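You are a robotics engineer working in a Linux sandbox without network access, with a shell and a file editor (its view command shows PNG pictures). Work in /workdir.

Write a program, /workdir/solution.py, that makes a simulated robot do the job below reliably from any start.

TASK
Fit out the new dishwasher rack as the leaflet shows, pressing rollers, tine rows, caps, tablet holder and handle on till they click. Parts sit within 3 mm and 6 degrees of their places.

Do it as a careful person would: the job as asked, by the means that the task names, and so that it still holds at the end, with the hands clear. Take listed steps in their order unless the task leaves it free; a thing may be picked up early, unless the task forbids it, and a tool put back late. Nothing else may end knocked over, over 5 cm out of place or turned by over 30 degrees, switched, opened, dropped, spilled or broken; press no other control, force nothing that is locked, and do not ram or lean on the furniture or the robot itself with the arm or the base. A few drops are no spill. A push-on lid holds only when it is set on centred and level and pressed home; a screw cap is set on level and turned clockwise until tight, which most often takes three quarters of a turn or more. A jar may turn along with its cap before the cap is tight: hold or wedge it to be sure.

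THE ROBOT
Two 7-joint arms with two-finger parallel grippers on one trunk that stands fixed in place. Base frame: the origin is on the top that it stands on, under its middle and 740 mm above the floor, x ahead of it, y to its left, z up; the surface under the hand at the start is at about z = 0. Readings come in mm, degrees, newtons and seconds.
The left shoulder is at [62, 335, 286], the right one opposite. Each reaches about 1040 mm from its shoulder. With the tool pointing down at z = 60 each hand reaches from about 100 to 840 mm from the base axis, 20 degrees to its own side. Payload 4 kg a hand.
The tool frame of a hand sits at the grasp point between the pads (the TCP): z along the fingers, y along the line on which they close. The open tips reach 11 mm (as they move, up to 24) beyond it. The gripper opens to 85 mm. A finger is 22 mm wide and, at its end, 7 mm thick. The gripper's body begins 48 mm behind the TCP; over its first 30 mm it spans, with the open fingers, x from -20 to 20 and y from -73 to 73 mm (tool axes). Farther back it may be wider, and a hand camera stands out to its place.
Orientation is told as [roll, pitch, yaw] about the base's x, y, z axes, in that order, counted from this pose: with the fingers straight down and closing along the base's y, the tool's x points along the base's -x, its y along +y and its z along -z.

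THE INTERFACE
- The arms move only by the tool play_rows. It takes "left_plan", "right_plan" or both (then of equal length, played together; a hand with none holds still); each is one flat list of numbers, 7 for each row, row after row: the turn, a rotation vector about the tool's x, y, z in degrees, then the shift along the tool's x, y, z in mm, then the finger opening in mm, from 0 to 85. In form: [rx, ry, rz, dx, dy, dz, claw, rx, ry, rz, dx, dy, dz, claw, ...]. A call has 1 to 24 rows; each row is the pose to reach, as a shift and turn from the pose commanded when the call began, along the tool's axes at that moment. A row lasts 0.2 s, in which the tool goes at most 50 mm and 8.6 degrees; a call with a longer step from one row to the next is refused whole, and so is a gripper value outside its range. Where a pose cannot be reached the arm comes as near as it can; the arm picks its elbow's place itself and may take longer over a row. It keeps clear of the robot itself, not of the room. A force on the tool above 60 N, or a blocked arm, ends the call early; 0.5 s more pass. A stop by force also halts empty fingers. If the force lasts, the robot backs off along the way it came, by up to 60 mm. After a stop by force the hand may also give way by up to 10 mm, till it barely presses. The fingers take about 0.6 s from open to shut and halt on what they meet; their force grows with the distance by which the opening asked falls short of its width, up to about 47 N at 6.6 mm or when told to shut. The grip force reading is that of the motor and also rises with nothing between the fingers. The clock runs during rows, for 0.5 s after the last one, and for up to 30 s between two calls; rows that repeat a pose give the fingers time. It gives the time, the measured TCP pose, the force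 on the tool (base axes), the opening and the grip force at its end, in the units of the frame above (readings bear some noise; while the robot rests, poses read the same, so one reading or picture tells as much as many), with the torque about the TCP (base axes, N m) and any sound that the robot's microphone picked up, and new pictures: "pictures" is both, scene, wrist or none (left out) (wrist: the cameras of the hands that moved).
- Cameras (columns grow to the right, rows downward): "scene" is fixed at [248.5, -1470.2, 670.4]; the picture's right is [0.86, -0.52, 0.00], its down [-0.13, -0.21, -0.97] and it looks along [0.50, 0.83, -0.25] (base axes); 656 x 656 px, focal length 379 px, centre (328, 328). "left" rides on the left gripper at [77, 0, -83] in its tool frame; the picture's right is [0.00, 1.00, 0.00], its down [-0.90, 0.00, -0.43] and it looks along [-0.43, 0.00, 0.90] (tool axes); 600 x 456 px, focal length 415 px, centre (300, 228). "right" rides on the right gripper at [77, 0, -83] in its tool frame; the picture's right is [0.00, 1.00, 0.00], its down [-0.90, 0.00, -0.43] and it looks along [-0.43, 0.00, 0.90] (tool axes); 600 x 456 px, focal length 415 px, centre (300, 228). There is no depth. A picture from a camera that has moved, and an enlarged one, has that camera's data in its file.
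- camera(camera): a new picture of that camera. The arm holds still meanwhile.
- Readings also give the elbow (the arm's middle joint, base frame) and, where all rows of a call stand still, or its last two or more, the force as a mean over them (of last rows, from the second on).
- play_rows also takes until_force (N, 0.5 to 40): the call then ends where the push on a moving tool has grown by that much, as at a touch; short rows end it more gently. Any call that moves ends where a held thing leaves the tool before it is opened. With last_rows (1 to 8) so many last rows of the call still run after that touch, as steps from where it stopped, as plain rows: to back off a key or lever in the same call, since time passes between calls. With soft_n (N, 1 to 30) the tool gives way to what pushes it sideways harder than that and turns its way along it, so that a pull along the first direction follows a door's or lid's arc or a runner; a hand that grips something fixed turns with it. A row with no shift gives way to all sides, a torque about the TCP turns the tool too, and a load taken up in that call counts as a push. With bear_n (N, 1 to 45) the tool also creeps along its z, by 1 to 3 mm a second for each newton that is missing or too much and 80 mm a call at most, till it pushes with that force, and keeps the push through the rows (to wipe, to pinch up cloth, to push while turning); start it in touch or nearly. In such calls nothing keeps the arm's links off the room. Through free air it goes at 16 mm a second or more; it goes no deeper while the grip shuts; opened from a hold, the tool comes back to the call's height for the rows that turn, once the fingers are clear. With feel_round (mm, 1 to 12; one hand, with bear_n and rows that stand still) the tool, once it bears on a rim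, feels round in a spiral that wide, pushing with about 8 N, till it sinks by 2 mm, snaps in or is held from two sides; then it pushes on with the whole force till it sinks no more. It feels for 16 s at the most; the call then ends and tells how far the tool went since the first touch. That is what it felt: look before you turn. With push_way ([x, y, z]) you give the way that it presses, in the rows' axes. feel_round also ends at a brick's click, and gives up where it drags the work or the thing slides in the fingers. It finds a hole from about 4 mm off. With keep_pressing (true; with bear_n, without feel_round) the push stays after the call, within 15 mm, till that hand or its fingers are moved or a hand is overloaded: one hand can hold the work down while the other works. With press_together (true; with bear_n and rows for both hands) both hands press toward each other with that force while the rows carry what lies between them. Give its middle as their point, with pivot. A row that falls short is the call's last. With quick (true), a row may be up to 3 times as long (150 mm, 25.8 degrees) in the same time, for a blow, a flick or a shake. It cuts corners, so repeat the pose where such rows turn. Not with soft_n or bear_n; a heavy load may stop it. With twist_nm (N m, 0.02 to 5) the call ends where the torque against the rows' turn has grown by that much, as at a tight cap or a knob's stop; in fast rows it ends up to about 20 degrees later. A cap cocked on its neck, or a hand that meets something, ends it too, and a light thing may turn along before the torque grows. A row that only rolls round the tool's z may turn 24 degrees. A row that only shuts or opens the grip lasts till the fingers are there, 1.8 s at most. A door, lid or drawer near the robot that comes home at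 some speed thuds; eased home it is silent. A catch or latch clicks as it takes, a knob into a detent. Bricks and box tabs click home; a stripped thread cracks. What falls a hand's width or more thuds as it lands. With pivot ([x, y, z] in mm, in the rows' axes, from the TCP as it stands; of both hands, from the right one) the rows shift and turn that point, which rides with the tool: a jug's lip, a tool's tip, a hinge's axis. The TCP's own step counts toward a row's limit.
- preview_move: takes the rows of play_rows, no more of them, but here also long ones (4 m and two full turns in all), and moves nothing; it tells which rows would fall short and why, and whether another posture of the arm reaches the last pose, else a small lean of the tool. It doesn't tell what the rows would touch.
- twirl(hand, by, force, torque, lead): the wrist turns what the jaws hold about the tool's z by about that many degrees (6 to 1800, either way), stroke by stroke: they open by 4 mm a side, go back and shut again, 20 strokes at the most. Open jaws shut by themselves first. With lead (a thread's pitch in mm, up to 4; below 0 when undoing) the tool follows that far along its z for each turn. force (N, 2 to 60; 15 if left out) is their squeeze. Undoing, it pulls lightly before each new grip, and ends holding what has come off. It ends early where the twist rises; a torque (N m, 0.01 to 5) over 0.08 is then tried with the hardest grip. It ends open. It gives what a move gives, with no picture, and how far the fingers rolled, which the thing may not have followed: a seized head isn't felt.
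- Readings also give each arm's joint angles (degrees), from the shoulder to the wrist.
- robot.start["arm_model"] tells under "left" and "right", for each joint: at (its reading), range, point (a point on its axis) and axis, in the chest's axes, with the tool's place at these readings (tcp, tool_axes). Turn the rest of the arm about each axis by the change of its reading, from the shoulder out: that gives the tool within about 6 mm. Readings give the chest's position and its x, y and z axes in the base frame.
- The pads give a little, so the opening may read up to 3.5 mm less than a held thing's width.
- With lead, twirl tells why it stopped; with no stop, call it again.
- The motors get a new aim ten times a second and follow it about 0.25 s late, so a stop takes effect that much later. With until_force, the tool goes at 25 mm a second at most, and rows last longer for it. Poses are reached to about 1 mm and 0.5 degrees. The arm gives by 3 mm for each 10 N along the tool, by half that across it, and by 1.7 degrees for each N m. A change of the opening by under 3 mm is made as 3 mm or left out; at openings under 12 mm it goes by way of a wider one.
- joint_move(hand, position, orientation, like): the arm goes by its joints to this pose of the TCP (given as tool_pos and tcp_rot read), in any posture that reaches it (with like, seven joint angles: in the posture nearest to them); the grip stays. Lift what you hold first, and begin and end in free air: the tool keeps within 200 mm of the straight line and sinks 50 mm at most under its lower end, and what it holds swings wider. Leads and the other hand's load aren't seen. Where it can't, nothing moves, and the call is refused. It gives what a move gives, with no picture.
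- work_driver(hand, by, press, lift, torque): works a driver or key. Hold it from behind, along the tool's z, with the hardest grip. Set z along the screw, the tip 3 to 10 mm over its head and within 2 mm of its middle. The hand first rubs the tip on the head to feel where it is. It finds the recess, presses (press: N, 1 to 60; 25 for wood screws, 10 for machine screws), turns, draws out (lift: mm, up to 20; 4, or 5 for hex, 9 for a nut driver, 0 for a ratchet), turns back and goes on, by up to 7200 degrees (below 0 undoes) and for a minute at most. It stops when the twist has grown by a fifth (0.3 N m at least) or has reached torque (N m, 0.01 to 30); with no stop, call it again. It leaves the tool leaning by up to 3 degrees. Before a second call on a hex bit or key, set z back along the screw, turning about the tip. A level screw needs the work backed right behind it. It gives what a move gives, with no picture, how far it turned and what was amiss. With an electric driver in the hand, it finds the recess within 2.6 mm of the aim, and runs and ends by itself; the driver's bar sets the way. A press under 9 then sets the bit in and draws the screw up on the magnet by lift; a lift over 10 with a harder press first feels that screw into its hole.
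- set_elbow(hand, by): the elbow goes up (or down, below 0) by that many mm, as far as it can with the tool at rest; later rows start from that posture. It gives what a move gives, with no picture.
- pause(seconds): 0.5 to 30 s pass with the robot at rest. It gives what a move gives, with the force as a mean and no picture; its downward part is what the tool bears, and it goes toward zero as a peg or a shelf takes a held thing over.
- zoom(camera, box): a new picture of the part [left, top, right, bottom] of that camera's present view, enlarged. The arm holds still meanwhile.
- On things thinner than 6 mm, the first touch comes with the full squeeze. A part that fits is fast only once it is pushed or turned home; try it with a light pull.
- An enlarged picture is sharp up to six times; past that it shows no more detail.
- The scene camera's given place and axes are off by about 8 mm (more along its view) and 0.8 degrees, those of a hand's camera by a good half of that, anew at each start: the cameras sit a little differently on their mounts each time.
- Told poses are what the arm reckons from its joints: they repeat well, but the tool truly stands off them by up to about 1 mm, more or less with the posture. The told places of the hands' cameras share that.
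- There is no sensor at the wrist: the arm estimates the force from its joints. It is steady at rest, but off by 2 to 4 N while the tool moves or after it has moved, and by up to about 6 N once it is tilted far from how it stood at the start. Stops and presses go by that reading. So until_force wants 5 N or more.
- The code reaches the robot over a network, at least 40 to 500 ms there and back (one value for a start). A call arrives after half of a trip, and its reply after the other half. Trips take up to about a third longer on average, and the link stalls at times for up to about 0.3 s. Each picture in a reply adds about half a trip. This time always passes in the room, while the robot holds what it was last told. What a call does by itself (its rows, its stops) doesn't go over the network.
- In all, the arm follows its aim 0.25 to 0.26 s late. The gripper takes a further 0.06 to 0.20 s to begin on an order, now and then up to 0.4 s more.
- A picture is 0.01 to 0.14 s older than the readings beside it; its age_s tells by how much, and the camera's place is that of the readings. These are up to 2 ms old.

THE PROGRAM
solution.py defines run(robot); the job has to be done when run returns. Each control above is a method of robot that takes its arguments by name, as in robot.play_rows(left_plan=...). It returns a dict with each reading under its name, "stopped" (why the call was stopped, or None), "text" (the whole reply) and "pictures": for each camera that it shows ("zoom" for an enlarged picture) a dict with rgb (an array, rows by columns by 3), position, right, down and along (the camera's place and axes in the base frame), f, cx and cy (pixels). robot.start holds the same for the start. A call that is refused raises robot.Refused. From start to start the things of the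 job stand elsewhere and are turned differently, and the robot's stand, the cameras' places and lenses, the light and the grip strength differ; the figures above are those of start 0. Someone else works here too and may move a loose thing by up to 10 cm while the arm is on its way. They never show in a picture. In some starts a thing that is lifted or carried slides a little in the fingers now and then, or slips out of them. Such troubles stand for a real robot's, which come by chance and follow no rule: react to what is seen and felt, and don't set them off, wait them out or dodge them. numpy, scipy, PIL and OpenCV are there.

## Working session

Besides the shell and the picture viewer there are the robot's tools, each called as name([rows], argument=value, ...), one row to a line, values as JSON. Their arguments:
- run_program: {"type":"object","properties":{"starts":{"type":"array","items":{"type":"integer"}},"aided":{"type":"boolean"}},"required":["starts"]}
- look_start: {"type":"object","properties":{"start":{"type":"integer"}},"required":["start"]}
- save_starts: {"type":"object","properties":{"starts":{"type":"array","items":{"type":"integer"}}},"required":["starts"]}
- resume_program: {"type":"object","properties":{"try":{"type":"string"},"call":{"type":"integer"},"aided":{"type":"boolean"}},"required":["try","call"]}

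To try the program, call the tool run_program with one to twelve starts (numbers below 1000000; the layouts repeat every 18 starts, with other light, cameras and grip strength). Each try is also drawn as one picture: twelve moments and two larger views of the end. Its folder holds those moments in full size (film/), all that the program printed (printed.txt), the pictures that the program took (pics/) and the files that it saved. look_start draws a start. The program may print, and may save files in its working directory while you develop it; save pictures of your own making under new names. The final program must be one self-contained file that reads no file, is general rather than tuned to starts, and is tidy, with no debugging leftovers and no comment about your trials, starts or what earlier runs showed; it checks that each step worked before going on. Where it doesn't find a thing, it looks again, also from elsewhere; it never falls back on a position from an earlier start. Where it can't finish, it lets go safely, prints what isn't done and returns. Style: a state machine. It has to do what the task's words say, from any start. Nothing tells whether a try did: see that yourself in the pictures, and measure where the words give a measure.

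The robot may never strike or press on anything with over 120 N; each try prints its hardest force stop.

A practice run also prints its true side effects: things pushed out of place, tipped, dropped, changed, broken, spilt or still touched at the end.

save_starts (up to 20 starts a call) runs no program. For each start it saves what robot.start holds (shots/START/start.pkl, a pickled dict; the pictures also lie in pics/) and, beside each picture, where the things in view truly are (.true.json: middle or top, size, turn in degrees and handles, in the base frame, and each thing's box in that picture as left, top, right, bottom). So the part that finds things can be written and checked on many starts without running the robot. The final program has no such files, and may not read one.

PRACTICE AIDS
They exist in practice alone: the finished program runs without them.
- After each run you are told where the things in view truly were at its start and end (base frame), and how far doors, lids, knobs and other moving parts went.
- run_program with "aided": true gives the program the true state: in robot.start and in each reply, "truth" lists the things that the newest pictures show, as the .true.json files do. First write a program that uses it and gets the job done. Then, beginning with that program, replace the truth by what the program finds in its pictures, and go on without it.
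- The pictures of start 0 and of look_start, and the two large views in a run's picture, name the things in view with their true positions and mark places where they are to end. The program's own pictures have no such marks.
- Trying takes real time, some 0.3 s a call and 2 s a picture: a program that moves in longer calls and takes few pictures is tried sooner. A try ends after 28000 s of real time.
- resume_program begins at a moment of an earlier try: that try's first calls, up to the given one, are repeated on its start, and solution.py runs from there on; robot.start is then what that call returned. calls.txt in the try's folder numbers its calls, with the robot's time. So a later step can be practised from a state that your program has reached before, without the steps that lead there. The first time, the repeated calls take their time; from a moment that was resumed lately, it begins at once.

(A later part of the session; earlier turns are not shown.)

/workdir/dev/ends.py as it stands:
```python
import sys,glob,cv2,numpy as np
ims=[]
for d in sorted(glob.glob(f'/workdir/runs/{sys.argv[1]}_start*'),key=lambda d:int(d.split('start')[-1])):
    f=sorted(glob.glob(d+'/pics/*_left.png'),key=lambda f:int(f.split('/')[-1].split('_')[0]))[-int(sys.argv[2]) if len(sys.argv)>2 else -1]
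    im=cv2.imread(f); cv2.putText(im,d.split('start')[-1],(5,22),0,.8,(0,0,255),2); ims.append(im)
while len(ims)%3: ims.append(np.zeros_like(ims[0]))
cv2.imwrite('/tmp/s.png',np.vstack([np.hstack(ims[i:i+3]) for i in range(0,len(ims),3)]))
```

```bash
cd /workdir && sed -n 1,420p src/80_job*
```

```text
# ---------------------------------------------------------------- the job

STEADY = np.array([0.7, 0.7, 0.3, 1, 1, 1.5])
SEATED = np.array([1, 1, 1.5, 2, 2, 2])
DIP = np.radians([4.6, -8.0, 0.0])
LIGHT_PRESS, MOST_PRESS = 15.0, 50.0
MOST_TAMPS, MOST_RESTS, MOST_SETBACKS = 2, 5, 20


class Job:
    """The state machine. Each state is a method that returns the next state, or None at the end."""

    def __init__(self, robot):
        self.robot, self.hand = robot, Hand(robot)
        self.open_seats, self.taken_seats = [(kind, seat) for kind in LEAFLET_ORDER for seat in kind.seats], {}
        self.scene = self.part = self.plan = self.target = None
        self.setbacks = self.searches = self.rests = self.tries = self.tamps = self.checks = 0
        self.shunned = []

    # ------------------------------------------------------------ helpers

    @property
    def kind(self):
        return self.open_seats[0][0]

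    @property
    def host(self):
        """What the next part goes on."""
        return next((part for part in self.scene.fitted if part.kind is self.kind.host), self.scene.rack)

    def seat(self):
        return self.host.pose @ self.open_seats[0][1]

    def setback(self, what, then):
        """Notes that something went wrong, and goes on to a state unless that has happened too often."""
        print(f"{self.kind.name}: {what}" if self.open_seats else what)
        self.setbacks += 1
        if self.part:
            self.part.setbacks += 1
        if self.setbacks > MOST_SETBACKS:
            raise Stuck("too many setbacks")
        return then

    def overview(self, distance=500, spacing=240, lanes=(-120,), lean=0.0):
        """Pictures that cover the bench."""
        spots = [BENCH_AXES @ (along, across, 0) for k, across in enumerate(lanes)
                 for along in np.arange(970, 200, -spacing)[::(-1) ** k]]
        return [self.hand.look(spot, lean * ACROSS - Z, distance, -ALONG) for spot in spots]

    def close_views(self, part):
        """Pictures of a part from both its broad sides, or from both its ends if it lies, and a little from the robot's side."""
        axis = 2 if abs(part.pose[2, 2]) < 0.7 else int(part.shape.size[:2].argmin())
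        way, distance = unit(part.pose[:3, axis] * [1, 1, 0]), 185 + 0.6 * part.shape.reach
        aside = 0.3 * np.cross(Z, way)
        aside *= np.sign(aside @ (part.middle() - SHOULDER))
        return way, [self.hand.look(part.middle(), side * 0.75 * way + aside - Z, distance, part=part) for side in (-1, 1)]

    def wide_views(self, spot):
        """Pictures that between them show what is round a spot, past whatever the hand holds."""
        return [self.hand.look(spot + side * 60 * ALONG, 0.2 * ACROSS - Z, 430, side * ALONG) for side in (-1, 1)]

    def look_about(self, spot):
        """Brings the scene up to date round a spot."""
        if self.hand.held:
            self.scene.update(self.wide_views(spot * [1, 1, 0]))
        else:
            self.scene.update([self.hand.look(spot * [1, 1, 0], side * 0.25 * ALONG - Z, 360) for side in (-1, 1)])

    def adopt(self, plan):
        self.plan, self.target = plan, inverse(self.host.pose) @ plan.end

    def goal(self, height=0.0):
        """The tool's pose that puts the held part so high above its next place."""
        where = self.host.pose @ self.target if self.plan.is_seating else self.plan.end
        return shifted(where @ inverse(self.hand.held.pose), height * Z)

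    def height(self):
        return self.hand.tool[2, 3] - self.goal()[2, 3]

    def withdraw(self, gap):
        """Opens the fingers and takes them up and away."""
        hand = self.hand
        hand.held = None
        hand.grip(gap)
        clear = shifted(hand.tool, ENTRY * way_out(hand.tool))
        hand.move(clear, step=8.0)
        hand.move(hand.above(clear, HOVER - ENTRY), step=25.0)
        hand.grip(OPEN)

    def touch_top(self, tool, gap):
        """Brings the fingertips down on a part, which they should meet at about this pose."""
        self.hand.grip(gap)
        self.hand.travel(self.hand.above(tool, 20))
        self.hand.creep(shifted(tool, 10 * Z))
        self.hand.touch(14)

    def on_seat(self):
        """The state that comes next if the part is on its seat, and None if it is not."""
        if self.kind.crown and self.tamps < MOST_TAMPS:
            return self.tamp if self.kind.stands_on(self.part.pose, self.seat()) else None
        return self.count if self.kind.is_at(self.part.pose, self.seat()) else None

    def is_home(self, part, views):
        """Fits a part to the views near its seat, and tells whether it is seen there."""
        part.expect(self.scene.rack.pose @ part.seat, SEATED)
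        self.scene.refit(part, views, (3, 1.2, 0.6))
        return part.support > GONE and part.kind.is_at(part.pose, part.anchor)

    # ------------------------------------------------------------ states: finding things

    def park(self):
        """Takes the right arm out of the way."""
        Arm(self.robot, "right").move(shifted(PARKED, (70, 290, 0)), PARKED)
        return self.survey

    def survey(self):
        """Finds the large things, measures the camera's mount on the rack, and finds the parts."""
        hand, views = self.hand, self.overview(lean=0.1 * (self.setbacks % 3))
        hand.camera.balance(views)
        rack = find_rack(views)
        leaflet = find_leaflet(views, rack)
        if leaflet.support < GONE:
            return self.setback("the leaflet was not made out", self.survey)
        hand.scene = Scene(rack, [], leaflet)
        spot = rack.pose[:3, 3] + 20 * Z
        closer = [hand.look(spot, toward - Z, distance, down) for toward, distance, down in (
            (0.5 * ALONG, 380, -ACROSS), (0.5 * ACROSS, 380, ACROSS), (-0.45 * ALONG, 380, -ALONG), (0.3 * ACROSS, 260, -ACROSS))]
        rack.expect(standing(rack.pose), STANDING)
        fit(views + closer, [rack], (), (18, 10, 5, 2.5, 1.2, 0.6), calibrate=True)
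        leaflet = find_leaflet(views, rack)
        if not has_stayed(rack, views + closer) or leaflet.support < FAINT:
            hand.scene, hand.camera.mount, hand.camera.lens = None, hand.camera.told, 1.0
            return self.setback("the rack or the leaflet was not made out", self.survey)
        rack.is_sure = True
        self.scene = hand.scene = Scene(rack, find_trays(views), leaflet)
        self.scene.update(views)
        return self.choose

    def choose(self):
        """Picks the loose part to deal with next."""
        if not self.open_seats:
            return self.check
        parts = [part for part in self.scene.loose if part.kind is self.kind]
        if not parts:
            return self.search
        self.part = min(parts, key=lambda part: (
            part.setbacks // 2, not part.is_sure, not self.scene.is_in_the_way(part),
            part.kind.nearest_rest(part.pose)[0], norm(part.middle() - SHOULDER)))
        return self.inspect

    def search(self):
        """Looks over the whole bench again, each time from elsewhere."""
        ways = [(500, 240, (-120,), 0.0), (340, 150, (-220, 0), 0.0), (400, 190, (-120, 120), 0.4), (300, 130, (-230, -60), -0.3)]
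        self.part, self.searches = None, self.searches + 1
        self.scene.update(self.overview(*ways[(self.searches - 1) % len(ways)]))
        if self.searches > 2 * len(ways):
            raise Stuck(f"no {self.kind.name} was found")
        return self.choose

    def look_round(self):
        """Looks from farther off at where the part was last."""
        self.look_about(self.part.middle())
        return self.choose

    def back_off(self):
        """Rises from whatever the hand has met, and looks at what is there."""
        hand, spot = self.hand, self.hand.tool[:3, 3]
        hand.move(hand.above(hand.tool, 30), step=10.0)
        if hand.held and not self.plan.is_seating:
            self.scene.blocked_spots.append(self.plan.end[:3, 3])
        self.setback("the way was blocked", None)
        if not self.scene:
            return self.survey
        self.look_about(spot)
        if hand.held:
            return self.replan if self.part.setbacks % 2 else self.put_aside
        self.shunned += [self.plan.grip] if self.plan else []
        return self.choose

    def find_rack_again(self):
        """Finds the rack after it has been moved."""
        views = self.wide_views(self.scene.rack.pose[:3, 3])
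        self.scene.find_rack_again(views)
        self.scene.update(views)
        return self.setback("the rack was not where it had been", self.replan if self.hand.held else self.choose)

    def inspect(self):
        """Looks closely at the part from two sides."""
        part, scene = self.part, self.scene
        way, views = self.close_views(part)
        scene.loose.remove(part)
        found = scene.identify(self.kind, [part.pose, *scene.guesses_round(part, views)], views, part.is_turned * part.pose[:3, 2])
        if found.support < (FAINT if part.is_sure else LIKELY) or scene.overlaps(found):
            scene.ruled_out += [] if part.is_sure else [part]
            return self.setback("it is not where it was seen", self.look_round) if part.is_sure else self.look_round
        part.pose, part.is_sure = found.pose, True
        scene.loose.append(part)
        scene.update(views, part)
        scene.level(part, views)
        if abs(part.pose[2, 2]) < 0.7 and abs(part.pose[:3, 2] @ way) < 0.6:
            return self.setback("it lies otherwise than it seemed", self.inspect)
        return self.prepare

    # ------------------------------------------------------------ states: moving a part

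    def prepare(self):
        """Plans the part's next move."""
        if not self.scene.rack.is_sure:
            return self.find_rack_again
        if self.on_seat():
            self.scene.loose.remove(self.part)
            self.hand.heard, self.target = "", self.open_seats[0][1]
            return self.on_seat()
        plan = plan_move(self.scene, self.part, self.seat(), self.shunned, self.rests)
        if not plan:
            return self.setback("no way to take it was found", self.drag)
        self.part.pose = plan.start
        self.adopt(plan)
        return self.grasp

    def drag(self):
        """Drags a part that the fingers cannot get round to where they have more room."""
        spot, shift = plan_drag(self.scene, self.part)
        tool, has_room = plan_touch(self.scene, self.part, spot, 0, 48, self.hand.joints)
        if not has_room:
            self.part.setbacks += 1
            return self.look_round
        self.touch_top(tool, 0)
        self.hand.creep(shifted(self.hand.tool, shift - 0.7 * Z), force=12.0)
        self.part.pose = shifted(self.part.pose, (self.hand.tool - tool)[:3, 3] * [1, 1, 0])
        self.withdraw(0)
        return self.look_round

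    def grasp(self):
        """Makes sure from just above that the part is still there, goes down round it and shuts the fingers."""
        hand, part, plan = self.hand, self.part, self.plan
        tool = part.pose @ plan.grip
        hover = shifted(tool, ENTRY * way_out(tool) + (HOVER - ENTRY) * Z)
        hand.travel(hand.above(hover))
        if apart(hand.tool, hover)[0] > HOVER:
            hand.grip(plan.start_gap)
            hand.creep(hover)
        part.expect(part.pose, STEADY)
        self.scene.refit(part, [hand.picture()], (2.5, 1.2, 0.6))
        if part.support < FAINT or apart(part.pose, part.anchor)[0] > 2.5:
            part.pose = part.anchor
            return self.miss("it has moved")
        tool = part.pose @ plan.grip
        hand.grip(plan.start_gap)
        hand.creep(shifted(tool, ENTRY * way_out(tool)))
        hand.creep(tool, step=4.0)
        if apart(hand.tool, tool)[0] > 2.5:
            self.withdraw(plan.start_gap)
            return self.miss("the fingers met something")
        hand.settle(tool)
        hand.grip(plan.hold.width - (4 if self.kind is BASKET else 9))
        if not -3.0 < hand.width - plan.hold.width < 2.5:
            self.withdraw(plan.start_gap)
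            return self.miss("the fingers did not close on it")
        self.scene.loose.remove(part)
        self.tries = 0
        hand.held = Body(part.kind, part.shape, inverse(plan.grip), GRIPPED, in_hand=True)
        hand.creep(shifted(hand.tool, 15 * Z), force=15.0)
        return self.carry

    def miss(self, what):
        self.shunned.append(self.plan.grip)
        return self.setback(what, self.inspect)

    def carry(self):
        """Takes the part to above its next place."""
        hand = self.hand
        hand.travel(hand.above(self.goal(), self.kind.lead + 25))
        view = hand.picture()
        if hand.has_slid(view, self.plan.hold):
            return self.setback("it slid in the fingers", self.replan)
        if not self.plan.is_seating:
            return self.set_down
        if hand.held.support < GONE:
            return self.setback("it is not seen in the fingers", self.put_aside)
        self.scene.follow_rack([view])
        return self.align if self.scene.rack.is_sure else self.find_rack_again

    def replan(self, to_seat=True):
        """Plans anew for the part as it is held now."""
        seat = self.seat() if to_seat else None
        plan = plan_onward(self.scene, self.part, self.plan.hold, inverse(self.hand.held.pose), seat)
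        if plan:
            self.adopt(plan)
        elif self.plan.is_seating:
            self.plan.is_seating, self.plan.end = False, self.part.pose
        return self.carry

    def put_aside(self):
        self.shunned.append(self.plan.grip)
        return self.replan(to_seat=False)

    def lose(self):
        """Deals with a part that has left the fingers."""
        hand = self.hand
        self.part.pose = hand.tool @ hand.held.pose
        self.withdraw(hand.gap)
        return self.setback("it slipped out", self.look_round)

    def set_down(self):
        """Sets the part down on the bench, to be taken up anew."""
        hand = self.hand
        hand.creep(self.goal(6))
        hand.creep(self.goal(0.3 if hand.held.support > FAINT else -3), step=1.5)
        self.part.pose = hand.tool @ hand.held.pose
        self.scene.loose.append(self.part)
        self.withdraw(self.plan.end_gap)
        self.rests += 1
        if self.rests % MOST_RESTS == 0:
            return self.setback("it gets no nearer to its seat", self.search)
        return self.choose if any(map(self.scene.is_in_the_way, self.scene.loose)) and self.part.setbacks else self.inspect

    # ------------------------------------------------------------ states: fitting a part

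    def align(self):
        """Brings the part to just above its seat, and measures both in one picture."""
        hand = self.hand
        hand.creep(self.goal(self.kind.lead + 8))
        if self.height() > self.kind.lead + 14:
            raise Blocked
        view = hand.picture()
        if hand.has_slid(view, self.plan.hold):
            hand.move(hand.above(hand.tool, 20), step=10.0)
            return self.setback("it slid in the fingers", self.replan)
        self.scene.follow_rack([view], (2, 0.6))
        if self.kind.host:
            self.scene.follow_part(self.host, [view])
        hand.heard = ""
        return self.press_on if self.kind.crown else self.ease_in

    def press_on(self):
        """Lowers the part till it touches, feels for the seat if need be, and presses lightly, so that it stays put in the grip."""
        hand, lead, snug = self.hand, self.kind.lead, self.kind.snug
        hand.move(self.goal(lead + 3), step=5.0)
        hand.settle(self.goal(lead + 3))
        hand.touch(lead + 6)
        if snug < lead and self.height() > (snug if self.tries else lead - 1.2):
            hand.feel()
        hand.press(min(LIGHT_PRESS, 0.5 * hand.squeeze), self.goal(-1.5)[2, 3])
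        return self.release if CLICK in hand.heard else self.judge

    def ease_in(self):
        """Dips a corner of a part that does not click into its seat, draws it toward the walls, rights and lowers it."""
        hand, kind, axes = self.hand, self.kind, self.scene.rack.pose[:3, :3]
        upright, drawn = self.host.pose @ self.target, -(1.3 if kind.host else 0.5) - 0.3 * self.tries
        tilted = nudged(upright, np.r_[0, 0, 0, axes @ DIP])

        def tool(where, aside, height):
            lift = upright[2, 3] + kind.lead + height - apply(where, kind.shape.skin)[:, 2].min()
            return shifted(where, axes @ (aside, aside, lift)) @ inverse(hand.held.pose)

        hand.move(tool(tilted, 2.5, 4), step=8.0)
        hand.settle(tool(tilted, 2.5, 4))
        if (hand.creep(tool(tilted, 2.5, -4), step=1.5) and hand.move(tool(tilted, drawn, -4), step=1.5)
                and hand.creep(tool(upright, drawn, -4), step=3.0, force=12.0)):
            hand.move(tool(upright, 0, -4), step=3.0)
            for _ in range(2):
                if self.height() > 2:
                    hand.touch(self.height() + 3, max(1.5, kind.lead / 20))
        return self.judge

    def judge(self):
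        """Looks whether the part has gone far enough onto its seat to be let go."""
        hand, view = self.hand, self.hand.picture()
        hand.has_slid(view, self.plan.hold)
        self.scene.follow_rack([view])
        return self.release if self.kind.stands_on(hand.tool @ hand.held.pose, self.seat(), 2.2) else self.retry

    def retry(self):
        """Lifts a part that has not gone on, to try again or to take it anew; it may be the wrong way up."""
        hand, kind, self.tries = self.hand, self.kind, self.tries + 1
        is_last = self.tries == (2 if kind.crown else 3)
        if is_last and kind in (CAP, HANDLE) and self.height() > kind.lead - 2:
            hand.held.expect(kind.end_for_end(hand.held.pose), GRIPPED)
            self.part.is_turned = True
        hand.move(hand.above(hand.tool, 20), step=10.0)
        return self.setback("it did not go on its seat", self.put_aside if is_last else self.replan)

    def release(self):
        self.part.pose, self.tamps = self.host.pose @ self.target, 0
        self.withdraw(self.plan.end_gap)
        return self.count if CLICK in self.hand.heard else self.verify

    def verify(self):
        """Looks how a part that has not clicked sits on its seat."""
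        scene, part = self.scene, self.part
        views = self.close_views(part)[1]
        scene.follow_rack(views, (2, 0.6), [part])
        part.expect(part.pose, SEATED)
        scene.refit(part, views, (3, 1.2, 0.6))
        if part.support > GONE and self.on_seat():
            return self.on_seat()
        scene.loose.append(part)
        self.shunned += [self.plan.grip] if self.plan else []
        return self.setback("it is not home", self.inspect)

    def tamp(self):
        """Presses the part home from above with the fingertips."""
        hand, (height, gap), self.tamps = self.hand, self.kind.crown, self.tamps + 1
        self.part.pose = self.host.pose @ self.target
        tool = plan_touch(self.scene, self.part, apply(self.part.pose, height * Z), gap, 16, hand.joints)[0]
        self.touch_top(tool, gap)
        hand.press(MOST_PRESS, tool[2, 3] - 3)
        self.withdraw(gap)
        return self.count if CLICK in hand.heard else self.verify

    def count(self):
        """Takes the part as fitted."""
        scene, part = self.scene, self.part
        print(f"fitted a {self.kind.name}")
        if self.kind.crown:
            part.pose = self.host.pose @ self.target
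        part.seat = inverse(scene.rack.pose) @ part.pose
```

```bash
cd /workdir && sed -n 420,480p src/80_job* && cat src/38_kinds* && python3 dev/ends.py 057
```

```text
        part.seat = inverse(scene.rack.pose) @ part.pose
        scene.fitted.append(part)
        self.taken_seats[part] = self.open_seats.pop(0)
        self.setbacks = self.searches = self.rests = self.tamps = 0
        self.shunned = []
        return self.choose

    # ------------------------------------------------------------ states: ending

    def check(self):
        """Looks whether all the parts still sit on the rack."""
        scene, self.part, self.checks = self.scene, None, self.checks + 1
        views = [self.hand.look(scene.rack.pose[:3, 3] + 30 * Z, side * 0.3 * ALONG - Z, 330) for side in (-1, 1)]
        scene.follow_rack(views)
        for part in list(scene.fitted):
            if not (self.is_home(part, views) or self.is_home(part, self.close_views(part)[1])):
                print(f"a {part.kind.name} is no longer on its seat")
                scene.fitted.remove(part)
                scene.loose.append(part)
                self.open_seats.append(self.taken_seats.pop(part))
        return self.choose if self.open_seats and self.checks < 3 else self.finish

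    def give_up(self):
        """Sets down what the hand holds, on a free spot."""
        if self.hand.held:
            self.hand.move(self.hand.above(self.hand.tool, 20), step=10.0)
            self.put_aside()
            self.hand.travel(self.hand.above(self.goal(), 30))
            self.set_down()
        return self.finish

    def let_go(self):
        """Lowers what the hand holds till it rests on something, and leaves it there."""
        self.hand.touch(self.hand.tool[2, 3], 5.0)
        self.withdraw(self.plan.end_gap)
        return self.finish

    def finish(self):
        """Takes the hand clear and tells what is left."""
        left = [kind.name for kind, _ in self.open_seats]
        print("not fitted: " + ", ".join(left) if left else "the rack is fitted out")
        self.hand.move(shifted(self.hand.tool, max(250 - self.hand.tool[2, 3], 0) * Z), step=25.0)

    def advance(self, state):
        """Runs a state and gives the next one, also when it breaks off."""
        try:
            return state()
        except Slipped:
            return self.lose
        except Blocked:
            return self.let_go if state == self.give_up else self.back_off
        except (Stuck, self.robot.Refused) as reason:
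            print(f"stopping: {reason}")
            return {self.give_up: self.let_go, self.let_go: self.finish, self.finish: None}.get(state, self.give_up)


def run(robot):
    job = Job(robot)
    state = job.park
    while state:
        state = job.advance(state)


# ---------------------------------------------------------------- the parts

UPRIGHT, UPSIDE_DOWN = np.eye(3), turn(X, 180)
Y_UP, X_UP = turn(X, 90), turn(Y, -90)
LEAST_PLAY = 2.0


class Hold:
    """A way to take a part: the line on which the pads close, the width there, and the patch that they can touch.

    The patch is a box round the middle; a side of zero makes it a line, as on a cylinder. The margin is kept between
    the fingers' backs and the part, where they could wedge in it.
    """

    def __init__(self, axis, width, middle, patch, cost=0.0, margin=0.0):
        self.axis, self.width, self.middle, self.cost, self.margin = unit(axis), width, np.array(middle, float), cost, margin
        ticks = [spaced(-size / 2, size / 2, 1.0) for size in patch]
        self.patch = self.middle + np.stack(np.meshgrid(*ticks), -1).reshape(-1, 3)
        self.is_line = np.count_nonzero(patch) == 1
        self.gap, self.shut = int(min(round(width + 2 * LEAST_PLAY), OPEN)), round(width - 2)
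        self.has_play = self.gap - width > LEAST_PLAY

    def grips(self, shape):
        """The tool's poses, in the part's frame, that hold it well, and their costs."""
        across = frame_along(self.axis)[:, 0]
        far = np.linalg.norm(self.patch - self.middle, axis=1).max()
        tip, step = finger_tip(self.shut), max(1.5, far / 8)
        tools = []
        for angle in np.arange(0, 360, 7.5):
            z = turn(self.axis, angle) @ across
            axes = np.column_stack([np.cross(self.axis, z), self.axis, z])
            tools += [pose(self.middle + axes @ (aside, 0, depth - tip), axes)
                      for depth in np.arange(16, -far, -step) for aside in (-8, -5, -2.5, 0, 2.5, 5, 8)]
        tools = np.array(tools)
        patch = (self.patch - tools[:, None, :3, 3]) @ tools[:, :3, :3]
        held = (np.abs(patch[..., 0]) < PAD_WIDTH / 2 - 0.5) & (patch[..., 2] < tip - 0.5) & (patch[..., 2] > tip - PAD_LENGTH)
        span = held.sum(1) if self.is_line else np.sqrt(held.sum(1))
        centre = (patch * held[..., None]).sum(1) / np.maximum(held.sum(1), 1)[:, None]
        middle = ((self.middle - tools[:, None, :3, 3]) @ tools[:, :3, :3])[:, 0]
        cost = (self.cost + np.interp(span, (4, 6, 12), (8, 2.1, 0)) + 0.06 * np.abs(centre[:, 0])
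                + 0.04 * np.abs(middle[:, 0]) + 0.3 * np.maximum(centre[:, 2] - tip + 5, 0))
        tools, cost = tools[span >= 4], cost[span >= 4]
        points = np.vstack([finger_points(self.gap)[0], PALM_POINTS])
        points = points[points[:, 2] > -55]
        inner = (np.abs(points[:, 1]) < self.gap / 2 + 0.1) & (points[:, 2] > finger_tip(self.gap) - PAD_LENGTH - 0.1)
        room = np.zeros((len(tools), 2))
        for k in range(0, len(tools), 100):
            distance = shape.room(placed(tools[k:k + 100], points), self.margin + 2)
            room[k:k + 100] = np.column_stack([distance[:, inner].min(1), distance[:, ~inner].min(1) - self.margin])
        fits = (room[:, 0] > (self.gap - self.width) / 2 - 0.4) & (room[:, 1] > -0.1)
        tools, cost = tools[fits], (cost + 0.6 * (2 - room[:, 1]))[fits]
        return np.vstack([tools, tools @ pose(rotation=turn(Z, 180))]), np.tile(cost, 2)


class Kind:
    """A kind of part: its shape, the ways in which it rests and is held, and its seats on the rack or on its host.

    Its rests are listed by how many quarter turns they are from upright, and topples tells how unlikely it is to be
    found upside down. Its seat begins to guide it at the height lead above home, and lets it sink freely to below snug.
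    One that clicks has a crown: the height at which the fingertips can press on it, and their gap for that.
    """

    def __init__(self, name, shape, rests, holds, seats, lead, snug, crown=None, is_round=False, topples=0.15, host=None):
        self.name, self.shape, self.holds, self.host = name, shape, holds, host
        self.lead, self.snug, self.crown, self.is_round, self.topples = lead, snug, crown, is_round, topples
        self.rests = [pose((0, 0, -(shape.skin @ r[2]).min()), r) for r in rests]
        self.seats = [pose(seat) for seat in seats]
        self.spins = np.array([pose(rotation=turn(Z, a)) for a in range(0, 360, 15 if is_round else 180)])
        self.area = min(silhouette(apply(rest, shape.corners)[..., :2] + 100, (200, 200)).sum() for rest in self.rests)

    def grips(self):
        """All its grips: the tool's poses, the costs, and the number of each one's hold."""
        found = [hold.grips(self.shape) for hold in self.holds]
        return (*(np.concatenate(column) for column in zip(*found)),
                np.concatenate([np.full(len(f[0]), k) for k, f in enumerate(found)]))

    def same_turn(self, a, b):
        """The angle between two of its poses, less what its symmetry allows."""
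        if self.is_round:
            return angle_between(a[:3, 2], b[:3, 2])
        return min(apart(a @ spin, b)[1] for spin in self.spins)

    def is_at(self, where, seat):
        off = apply(where, self.shape.middle) - apply(seat, self.shape.middle)
        return norm(off) < 2.9 and self.same_turn(where, seat) < (5.5 if self.crown else 4.0)

    def stands_on(self, where, seat, slack=1.0):
        """Whether it is so far onto a seat, and so true to it, that a push from above will take it home."""
        off = apply(where, self.shape.middle) - apply(seat, self.shape.middle)
        righted = pose(rotation=turn_onto(where[:3, 2], Z) @ where[:3, :3])
        return (norm(off[:2]) < 2.5 * slack and -3 < off[2] < self.snug
                and angle_between(where[:3, 2], Z) < 8 * slack and self.same_turn(righted, seat) < 4 * slack)

    def end_for_end(self, where):
        return where @ pose(2 * self.shape.middle[2] * Z, UPSIDE_DOWN)

    def rolled(self, where, angle):
        """Its pose after a turn about its longest axis."""
        return where @ pose(self.shape.middle, turn(np.eye(3)[self.shape.size.argmax()], angle)) @ pose(-self.shape.middle)

    def resting(self, rest, yaw, spot):
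        """Its pose at rest, with its middle above a spot on a level surface."""
        where = pose(rotation=turn(Z, yaw)) @ rest
        return shifted(where, spot - apply(where, self.shape.middle) * [1, 1, 0])

    def nearest_rest(self, where):
        """The number of the rest that a pose comes nearest to, and that pose levelled to it."""
        options = []
        for number, rest in enumerate(self.rests):
            for spin in self.spins:
                up = where[:3, :3] @ spin[:3, :3] @ rest[2, :3]
                options.append((angle_between(up, Z), number, turn_onto(up, Z) @ where[:3, :3] @ spin[:3, :3]))
        _, number, rotation = min(options, key=lambda option: option[0])
        return number, pose(apply(where, self.shape.middle) - rotation @ self.shape.middle, rotation)

    def yaws(self, rest, step):
        """The turns about the vertical that look different in this way of resting."""
        if abs(rest[2, 2]) < 0.9:
            return np.arange(0, 360, step)
        return [0] if self.is_round else np.arange(0, 180, step)


ROLLER = Kind(
    "roller clip", roller_shape(), [UPRIGHT, X_UP, UPSIDE_DOWN],
    [Hold(X, 17, (0, 0, 20), (0, 0, 22)), Hold(Y, 68, (0, 0, 12), (12, 0, 0)), Hold(Y, 17, (0, 0, 27), (0, 0, 8), 1)]
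    + [Hold(turn(X, angle) @ Z, 24, (0, 22, 12), (12, 0, 0), 1) for angle in (-30, 0, 30)],
    [np.subtract(peg, 7 * Z) for peg in ROLLER_PEGS], 10, 5.2, (33, 0), topples=0.05)
ROW = Kind(
    "tine row", row_shape(), [UPRIGHT, Y_UP],
    [Hold(Y, 12, (0, 0, 25), (24, 0, 18)), Hold(X, 56.5, (0, 0, 36), (0, 0, 30), 3, margin=2.5),
     Hold(Z, 35.5, (0, 0, 17.75), (24, 10, 0))],
    ROW_PLACES, 9, 7.0, (35.5, 0))
CAP = Kind(
    "prong cap", cap_shape(), [UPRIGHT, Y_UP, UPSIDE_DOWN],
    [Hold(X, 14, (0, 0, 9), (0, 0, 16)), Hold(Z, 19, (0, 0, 9.5), (9, 9, 0))],
    [np.subtract(top, 11 * Z) for top in PRONG_TOPS], 11, 5.2, (19, 0), is_round=True, topples=0.0)
CUP = Kind(
    "tablet holder", cup_shape(), [UPRIGHT, Y_UP, UPSIDE_DOWN],
    [Hold(X, 38, (0, 0, 14), (0, 0, 26)), Hold(Z, 28, (0, 0, 14), (26, 26, 0), 1)],
    [CUP_PEG], 8, 8.8, (27.7, 26), is_round=True)
BASKET = Kind(
    "cutlery holder", basket_shape(), [UPRIGHT, Y_UP, X_UP],
    [Hold(X, 56, (0, 0, 44), (0, 30, 34)), Hold(X, 56, (0, 34, 31), (0, 24, 30), 2), Hold(Z, 62, (18, 0, 31), (20, 30, 0), 2)],
    [POCKET], 8, 3.5)
DIVIDER = Kind(
    "cutlery divider", divider_shape(), [UPRIGHT, X_UP @ turn(Z, 27.3), X_UP @ turn(Z, -27.3)],
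    [Hold(turn(Z, angle) @ X, 16, (0, 0, 69), (0, 0, 22)) for angle in (0, 63, 90, 117)],
    [4 * Z], 58, 3.0, host=BASKET)
HANDLE = Kind(
    "handle", handle_shape(), [UPRIGHT, Y_UP, UPSIDE_DOWN],
    [Hold(Y, 14, (0, 0, 10), (24, 0, 18)), Hold(X, 85, (0, 0, 10), (0, 0, 19), 3), Hold(Z, 20, (0, 0, 10), (24, 10, 0))],
    [HANDLE_PLACE], 9, 7.0, (20, 0))
LEAFLET_ORDER = [ROLLER, ROW, CAP, CUP, BASKET, DIVIDER, HANDLE]
```

View /tmp/s.png

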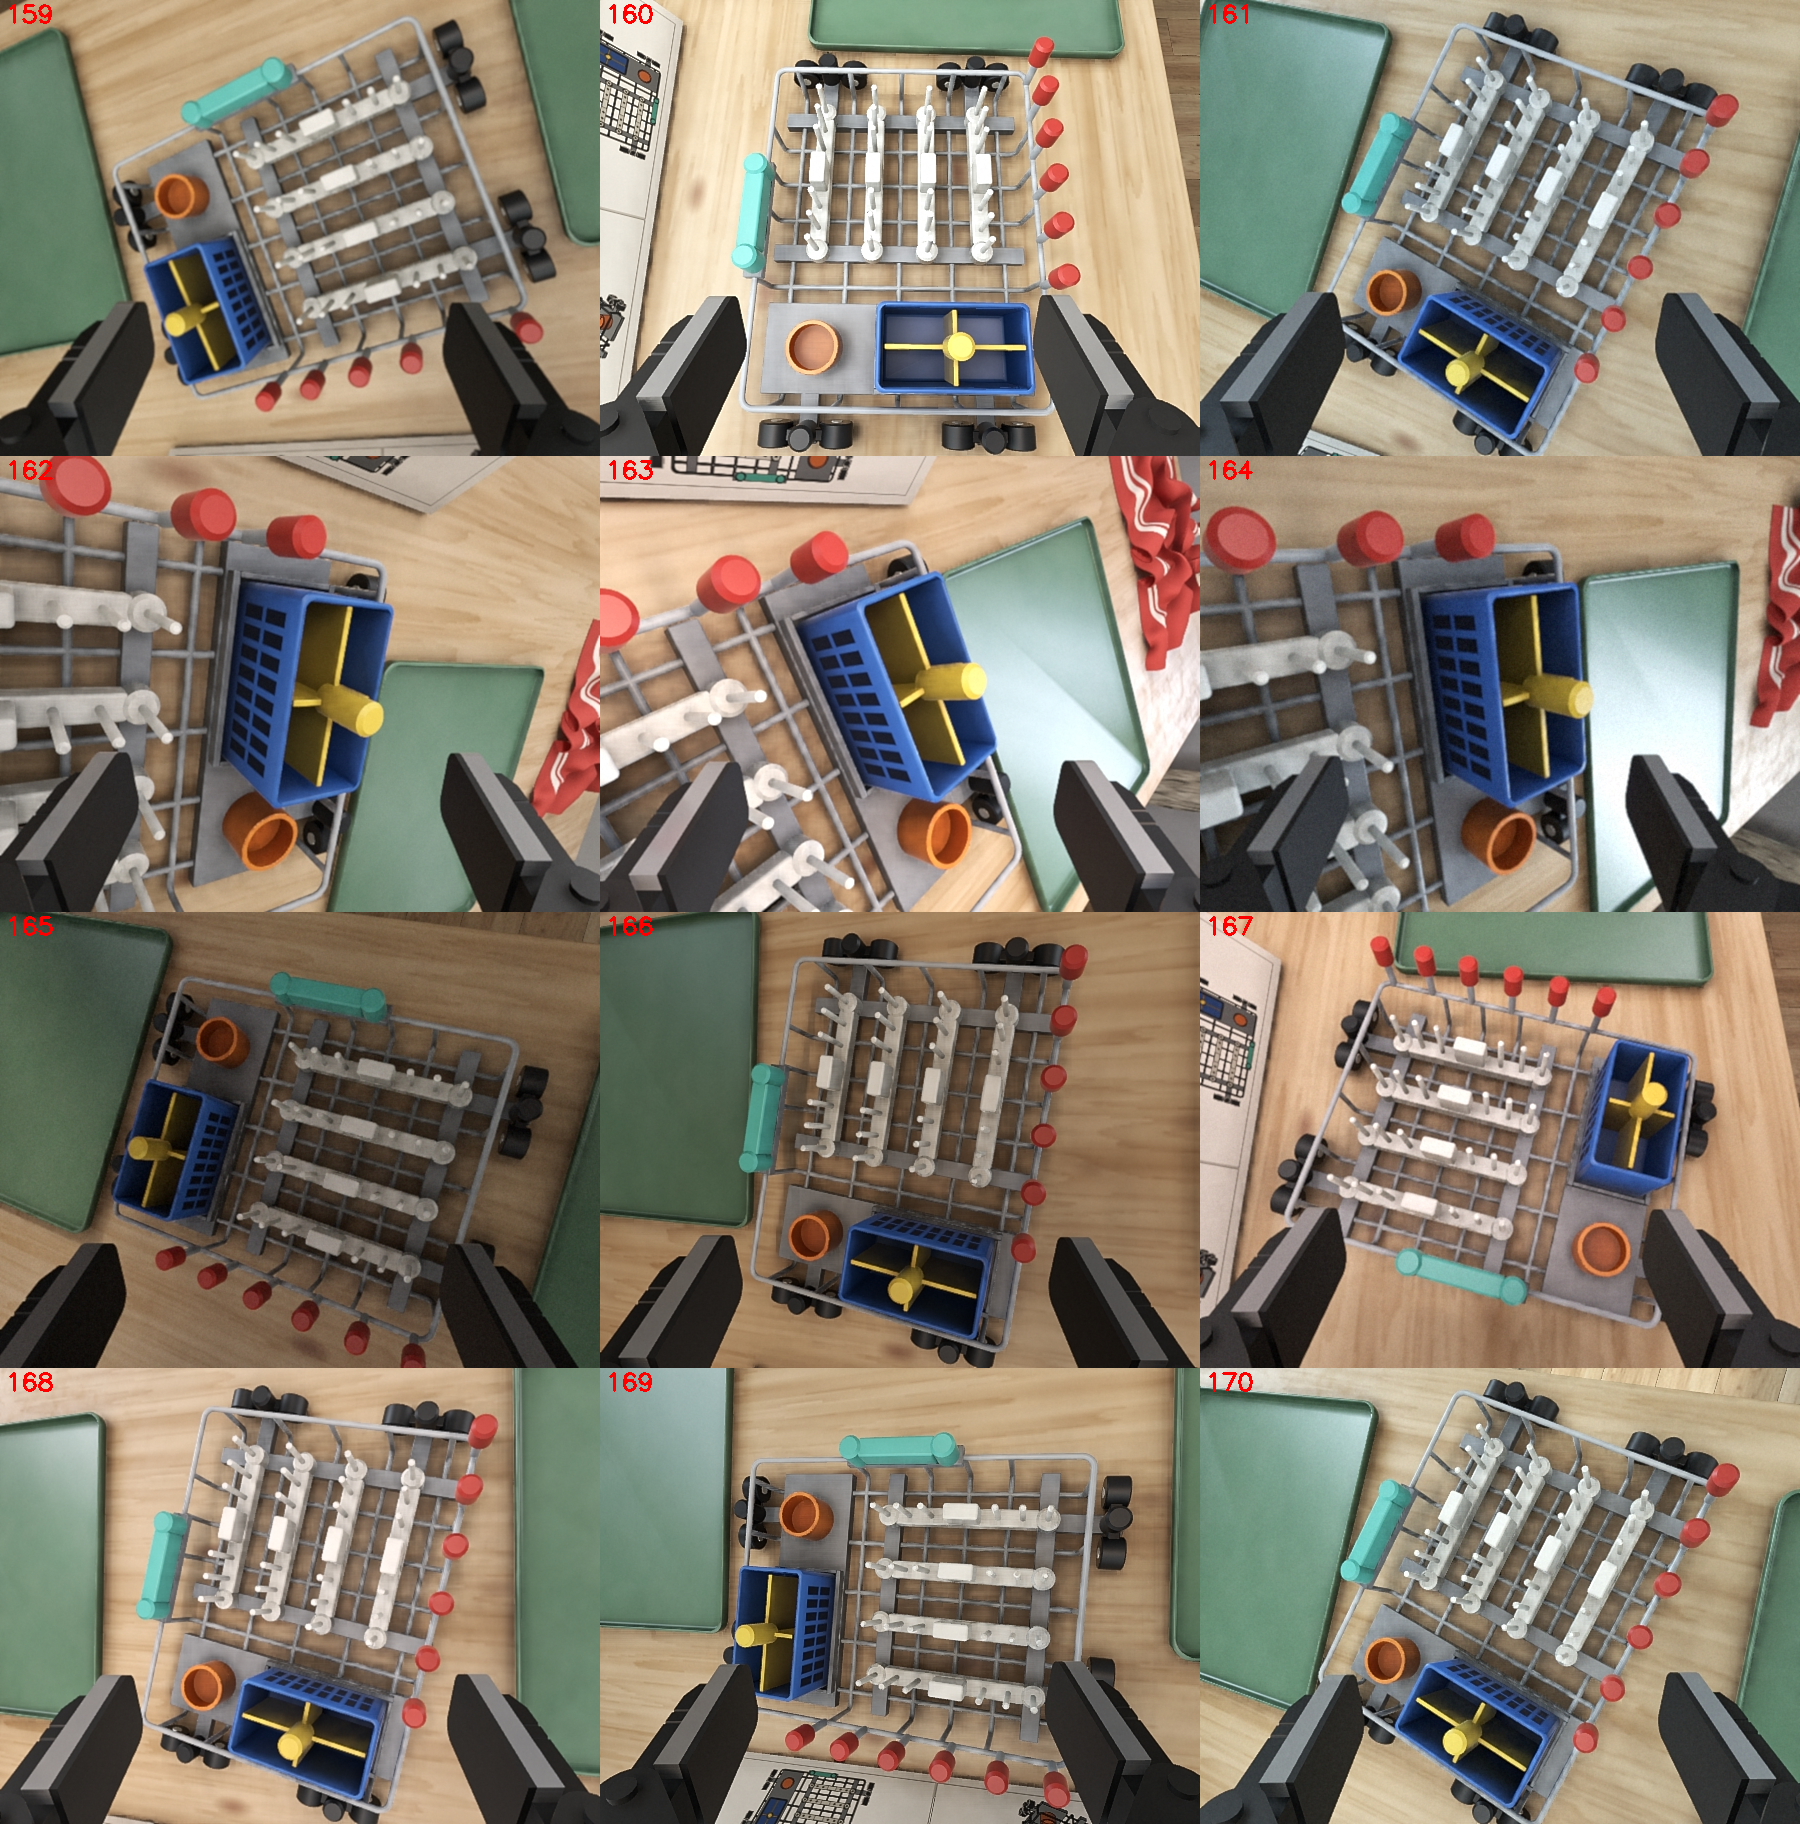

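```bash
cd /workdir && cat src/60_planning.py && grep -n "77" src/*.py
```

```text
# ---------------------------------------------------------------- planning a part's way

MOST_TILT, MOST_SLANT, ROOMY = 70.0, 40.0, 6.0
ENTRY, HOVER = 25.0, 60.0
DETOUR, DEAD_END, WORST = 5.0, 15.0, 60.0


class Terrain:
    """The heights of the things round a spot, each widened by a margin.

    What lies under a thing counts as taken, so a pose that has room can be reached from straight above.
    """

    def __init__(self, bodies, centre, radius, cell, margin=0.0):
        self.corner, self.cell = np.array([centre[0] - radius, centre[1] - radius, 0], np.float32), cell
        heights = np.zeros((round(2 * radius / cell),) * 2, np.float32)
        hulls = np.vstack([apply(body.pose, body.shape.blocks) for body in bodies])
        for hull in hulls[np.argsort(hulls[..., 2].max(1))]:
            corners = np.round((hull - self.corner)[:, 1::-1] / cell * 16).astype(np.int32)
            cv2.fillConvexPoly(heights, cv2.convexHull(corners), float(hull[:, 2].max()), cv2.LINE_8, 4)
        self.heights = cv2.dilate(heights, disc(margin / cell))

    def look_up(self, grid, points):
        index = ((points - self.corner) / self.cell + 0.5).astype(np.int32)
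        return grid[tuple(np.clip(index[..., k], 0, n - 1) for k, n in enumerate(grid.shape))]

    def above(self, points):
        return points[..., 2] - self.look_up(self.heights, points)

    def beside(self, level):
        """For each cell, the distance to the nearest thing that rises above a level and above the trays' floors."""
        free = (self.heights <= max(level, TRAY_FLOOR + 1)).astype(np.uint8)
        return cv2.distanceTransform(free, cv2.DIST_L2, cv2.DIST_MASK_PRECISE) * self.cell

    def distances(self):
        squares, layers = [], []
        for level in np.arange(0, min(self.heights.max(), 150) + ROOMY + 2, self.cell):
            squares = [np.minimum(self.beside(level), ROOMY) ** 2, *squares[:int(ROOMY / self.cell)]]
            layers.append(np.sqrt(np.min([s + (k * self.cell) ** 2 for k, s in enumerate(squares)], 0)).astype(np.float16))
        return np.stack(layers, -1)

    def room(self, points):
        return self.look_up(self.distances, points)


def bench_terrain(bodies, margin):
    return Terrain(bodies, BENCH_AXES @ (650, 0, 0), 750, 4.0, margin)


def way_out(tool):
    """The direction in which the open fingers leave a part: upward, along the pads."""
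    return unit(Z - tool[2, 1] * tool[:3, 1])


class Site:
    """The surroundings of a spot, and the room that the hand has there."""

    def __init__(self, bodies, spot):
        self.bodies, self.fine, self.coarse = bodies, Terrain(bodies, spot, 140, 1.0), bench_terrain(bodies, 10)

    def tip_height(self, tools, gap):
        return self.fine.above(placed(tools, finger_corners(gap, 4))).min(1)

    def finger_room(self, tools, gap, count=None):
        points, slack = finger_points(gap)
        return (self.fine.room(placed(tools, points[:count])) - slack[:count]).min(1)

    def tightness(self, tools, shut, gap):
        """The cost of what the arm and the hand lack in room at these poses; infinite where they don't fit."""
        tests = [
            (lambda t: np.minimum(self.tip_height(t, shut), self.tip_height(t, gap)), 1.0, 2.5, 1.0),
            (lambda t: self.finger_room(t, gap, 150), 0.9, 0.9, 0.0),
            (lambda t: np.minimum(postures(t, self.bodies)[1], postures(pose(HOVER * Z) @ t)[1]), 3.0, 20.0, 0.08),
            (lambda t: self.coarse.above(placed(t, PALM_POINTS)).min(1), 4.0, 14.0, 0.12),
            (lambda t: self.finger_room(t, gap), 0.9, 4.5, 0.8)]
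        cost, left = np.zeros(len(tools)), np.arange(len(tools))
        for measure, least, ample, weight in tests:
            if len(left):
                found = np.concatenate([measure(tools[left[k:k + 500]]) for k in range(0, len(left), 500)])
                cost[left] += np.where(found < least, np.inf, weight * np.maximum(ample - found, 0))
                left = left[found >= least]
        return cost

    def opening(self, where, grip, hold, shape):
        """The opening that leaves the fingers most play on their way in and out, or None if none is free."""
        tool = where @ grip
        offsets = [k * way_out(tool) for k in (0, 3, 6, 10, 15, 20, ENTRY)]
        tools = np.array([shifted(tool, by) for by in offsets + [offsets[-1] + k * Z for k in (10, 20, 30)]])
        options = []
        for gap in {min(hold.gap + extra, int(OPEN)) for extra in range(0, 13, 2)}:
            own = shape.room(placed(inverse(where) @ tools, finger_points(gap)[0]), ROOMY).min()
            if self.tip_height(tool[None], gap)[0] > 0.9:
                options.append((min(own + 0.6, self.finger_room(tools, gap).min()), -gap))
        room, gap = max(options, default=(0, 0))
        return -gap if room > 0.45 else None


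class Station:
    """The poses at a site in any of which a part may be taken up or set down, and what a grip costs there.

    On a seat the tool should stand more upright, and fingers without play would pull the part off again as they leave.
    """

    def __init__(self, site, poses, extra=0.0, is_seat=False):
        self.site, self.poses, self.is_seat = site, np.array(poses), is_seat
        self.extra = (np.zeros(len(poses)) + extra).astype(np.float32)

    def leanings(self, grips):
        """For each pose and grip, the cost of the tool's tilt and of the slant of the line on which it closes."""
        up = self.poses[:, 2, :3].astype(np.float32)
        tilt = np.degrees(np.arccos(np.clip(-up @ grips[:, :3, 2].T.astype(np.float32), -1, 1)))
        slant = np.degrees(np.arcsin(np.clip(np.abs(up @ grips[:, :3, 1].T.astype(np.float32)), 0, 1)))
        cost = (1.5 if self.is_seat else 0.8) * (tilt / 45) ** 2 + 0.12 * slant + self.extra[:, None]
        cost += 0.4 * (np.maximum(tilt - 61, 0) + np.maximum(slant - 26, 0))
        return np.where((tilt < MOST_TILT) & (slant < MOST_SLANT), cost, np.inf)

    def costs(self, grips, hold, budget):
        """For each grip of a hold, its least cost here within its budget, and the number of the pose that has it."""
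        cost = self.leanings(grips) + (2 * DEAD_END if self.is_seat and not hold.has_play else 0)
        cost[cost > budget] = np.inf
        i, j = np.nonzero(np.isfinite(cost))
        cost[i, j] += self.site.tightness(self.poses[i] @ grips[j], hold.shut, hold.gap)
        return cost.min(0), cost.argmin(0)


class Plan:
    """How a part gets from where it is to its next place: the grip, and the pose and the opening at both ends."""

    def __init__(self, cost, hold, grip, start, end, gaps):
        self.cost, self.hold, self.grip, self.start, self.end = cost, hold, grip, start, end
        (self.start_gap, self.end_gap), self.is_seating = gaps, False


def best_plan(kind, start, end, worst, shunned=()):
    """The cheapest plan from one station to another, or None; grips near those that are shunned cost more."""
    grips, own, holds = kind.grips
    for unlike in (np.abs(grips - grip)[:, :3] for grip in shunned):
        own = own + 3.0 * (unlike < [0.25, 0.25, 0.25, 5]).all((1, 2)) + 1.0 * (unlike < [0.5, 0.5, 0.5, 25]).all((1, 2))
    least = np.zeros((2, len(grips)))
    for k in range(0, len(grips), 2000):
        least[:, k:k + 2000] = [station.leanings(grips[k:k + 2000]).min(0) for station in (start, end)]
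    bound = own + least.sum(0)
    order, best = np.argsort(bound), None
    for k in range(0, np.isfinite(bound).sum(), 120):
        batch = order[k:k + 120][bound[order[k:k + 120]] < worst - 0.3]
        options = []
        for number in set(holds[batch]):
            chosen = batch[holds[batch] == number]
            taking, first = start.costs(grips[chosen], kind.holds[number], worst - own[chosen] - least[1, chosen])
            setting, last = end.costs(grips[chosen], kind.holds[number], worst - own[chosen] - taking)
            options += zip(own[chosen] + taking + setting, chosen, first, last)
        for cost, index, first, last in sorted(options)[:8]:
            if cost < worst:
                hold, grip, poses = kind.holds[holds[index]], grips[index], (start.poses[first], end.poses[last])
                gaps = [station.site.opening(where, grip, hold, kind.shape) for station, where in zip((start, end), poses)]
                if all(gaps):
                    best, worst = Plan(cost, hold, grip, *poses, gaps), cost
    return best


def free_spots(scene, part, most):
    """Spots with room round them where a part can be set down, within easy reach and far from each other."""
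    terrain = bench_terrain(scene.bodies([part]), 0)
    cells = np.argwhere(np.ones_like(terrain.heights, bool)[::3, ::3]) * 3
    spots = terrain.corner + np.column_stack([cells * terrain.cell, terrain.heights[tuple(cells.T)]])
    on_map = (spots @ BENCH_AXES)[:, :2]
    edge = np.minimum(on_map - BENCH_LOW, BENCH_HIGH - 210 - on_map).min(1)
    low, high, tall = (terrain.look_up(terrain.beside(level), spots) - part.shape.reach for level in (0, TRAY_RIM + 1, 100))
    span = np.linalg.norm(spots[:, :2] - SHOULDER[:2], axis=1)
    score = (np.minimum(low, 25) + 0.5 * np.minimum(high, 90) + 0.3 * np.minimum(tall, 220) + 0.5 * np.minimum(edge, 130)
             - 0.2 * np.maximum(np.abs(span - 490) - 60, 0) - 0.02 * np.linalg.norm(spots - part.middle(), axis=1)
             + 15 * (spots[:, 2] > 0) - sum(100 * (np.linalg.norm(spots - spot, axis=1) < 110) for spot in scene.blocked_spots))
    score[(low < 20 - 0.6 * part.shape.reach) | (edge < part.shape.reach + 40)] = -np.inf
    chosen = []
    while len(chosen) < most and np.isfinite(score.max()):
        chosen.append(spots[score.argmax()])
        score[np.linalg.norm(spots - chosen[-1], axis=1) < 110] = -np.inf
    return chosen


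def resting_station(site, kind, rest, spot, yaws, extras=0.0):
    """A station with a part at rest on a spot at any of the yaws, each of which may cost something extra."""
    spins = kind.spins if abs(rest[2, 2]) < 0.9 else [np.eye(4)]
    poses = np.array([kind.resting(rest, yaw, spot) for yaw in yaws])
    extras = np.where(site.fine.room(placed(poses, kind.shape.skin)).min(1) < ROOMY, np.inf, extras)
    return Station(site, [where @ spin for where in poses for spin in spins], extra=np.repeat(extras, len(spins)))


def plan_rest(kind, start, home, site, spot, number, worst, shunned):
    """A plan to set a part down in one of its rests, turned so that it can be taken on from there."""
    rest, yaws = kind.rests[number], range(0, 360, 30 if number else 15)
    plan = best_plan(kind, start, resting_station(site, kind, rest, spot, yaws), worst, shunned)
    if not plan or number == 0:
        return plan
    nearer = resting_station(site, kind, kind.rests[number - 1], spot, range(0, 360, 30), DETOUR)
    extras = []
    for yaw in yaws:
        stop = resting_station(site, kind, rest, spot, [yaw])
        plans = [(best_plan(kind, stop, home, DEAD_END), 0), (best_plan(kind, stop, nearer, DEAD_END), (number - 1) * DEAD_END)]
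        extras.append(min([p.cost + later for p, later in plans if p], default=DEAD_END + 0.02 * norm(spot - SHOULDER)))
    return best_plan(kind, start, resting_station(site, kind, rest, spot, yaws, extras), worst, shunned)


def plan_onward(scene, part, hold, grip, seat=None):
    """A plan for a part that is held already: to its seat if one is given and can be reached, else to a free spot."""
    kind, bodies = part.kind, scene.bodies()
    stations = [] if seat is None else [Station(Site(bodies, seat[:3, 3]), seat @ kind.spins, is_seat=True)]
    for spot in free_spots(scene, part, 3):
        site = Site(bodies, spot)
        stations += [resting_station(site, kind, rest, spot, range(0, 360, 15), DETOUR * (number + 2))
                     for number, rest in enumerate(kind.rests)]
    options = [(*station.costs(grip[None], hold, np.inf), station) for station in stations]
    (cost,), (index,), station = min(options, key=lambda option: option[0][0], default=([np.inf], [0], None))
    if not np.isfinite(cost):
        return None
    gap = station.site.opening(station.poses[index], grip, hold, kind.shape) or hold.gap
    plan = Plan(cost, hold, grip, None, station.poses[index], (gap, gap))
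    plan.is_seating = station.is_seat
    return plan


def plan_move(scene, part, seat, shunned, rests):
    """The next move of a part: to its seat if that is easy, else to a free spot from where it will be easier.

    The more rests it has had on its way, the less is hoped for from one that does not turn it more upright.
    """
    kind, bodies, lying = part.kind, scene.bodies([part]), part.kind.nearest_rest(part.pose)[0]
    start = Station(Site(bodies, part.middle()), part.pose @ kind.spins)
    home = Station(Site(bodies, seat[:3, 3]), seat @ kind.spins, is_seat=True)
    best = best_plan(kind, start, home, WORST, shunned)
    if best:
        best.is_seating = True
    sites = [(spot, Site(bodies, spot)) for spot in free_spots(scene, part, 3)]
    for number, (spot, site) in itertools.product(range(lying + 1), sites):
        detour = DETOUR * (1 + rests * (number == lying))
        budget = min(best.cost - detour if best else np.inf, WORST - DETOUR)
        plan = budget > 2 and plan_rest(kind, start, home, site, spot, number, budget, shunned)
        if plan:
            best, plan.cost = plan, plan.cost + detour
    return best


def plan_touch(scene, part, spot, gap, most_tilt, joints):
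    """The tool's pose at which the fingertips rest on a spot on top of a part, and whether the hand has room there."""
    tools = []
    for yaw, tilt in itertools.product(range(0, 360, 15), range(-most_tilt, most_tilt + 1, 8)):
        axes = turn(Z, yaw) @ turn(Y, tilt) @ POINTING_DOWN
        tools.append(pose(spot - axes @ (-np.sign(tilt) * (PAD_WIDTH / 2 - 2), 0, finger_tip(gap)), axes))
    tools = np.array(tools)
    cost = Site([*scene.bodies([part]), part], spot).tightness(pose(6 * Z) @ tools, gap, gap)
    best = (np.minimum(cost, 99) + 40 * (1 + tools[:, 2, 2]) + 0.005 * np.abs(postures(tools)[0] - joints).max(1)).argmin()
    return tools[best], np.isfinite(cost[best])


def plan_drag(scene, part):
    """The spot on top of a part by which it can be dragged, and the shift that takes it to where it has more room."""
    skin, middle = part.skin(), part.middle()
    terrain = Terrain(scene.bodies([part]), middle, 140, 1.0)
    free = np.minimum(terrain.beside(skin[:, 2].min() + 2), 30)

    def gain(shift):
        rooms = [terrain.look_up(free, skin + share * shift) for share in (0.25, 0.5, 0.75, 1)]
        return rooms[-1].mean() - 100 * sum((room < 1).mean() for room in rooms) - 0.1 * norm(middle + shift - SHOULDER)

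    shifts = [turn(Z, yaw) @ X * length for yaw in range(0, 360, 15) for length in (15, 35)]
    return skin[(skin[:, 2] - 0.7 * np.linalg.norm((skin - middle)[:, :2], axis=1)).argmax()], max(shifts, key=gain)
src/20_models.py:39:    for x in (-77.6, -44.6, -11.6, 45.2):
```

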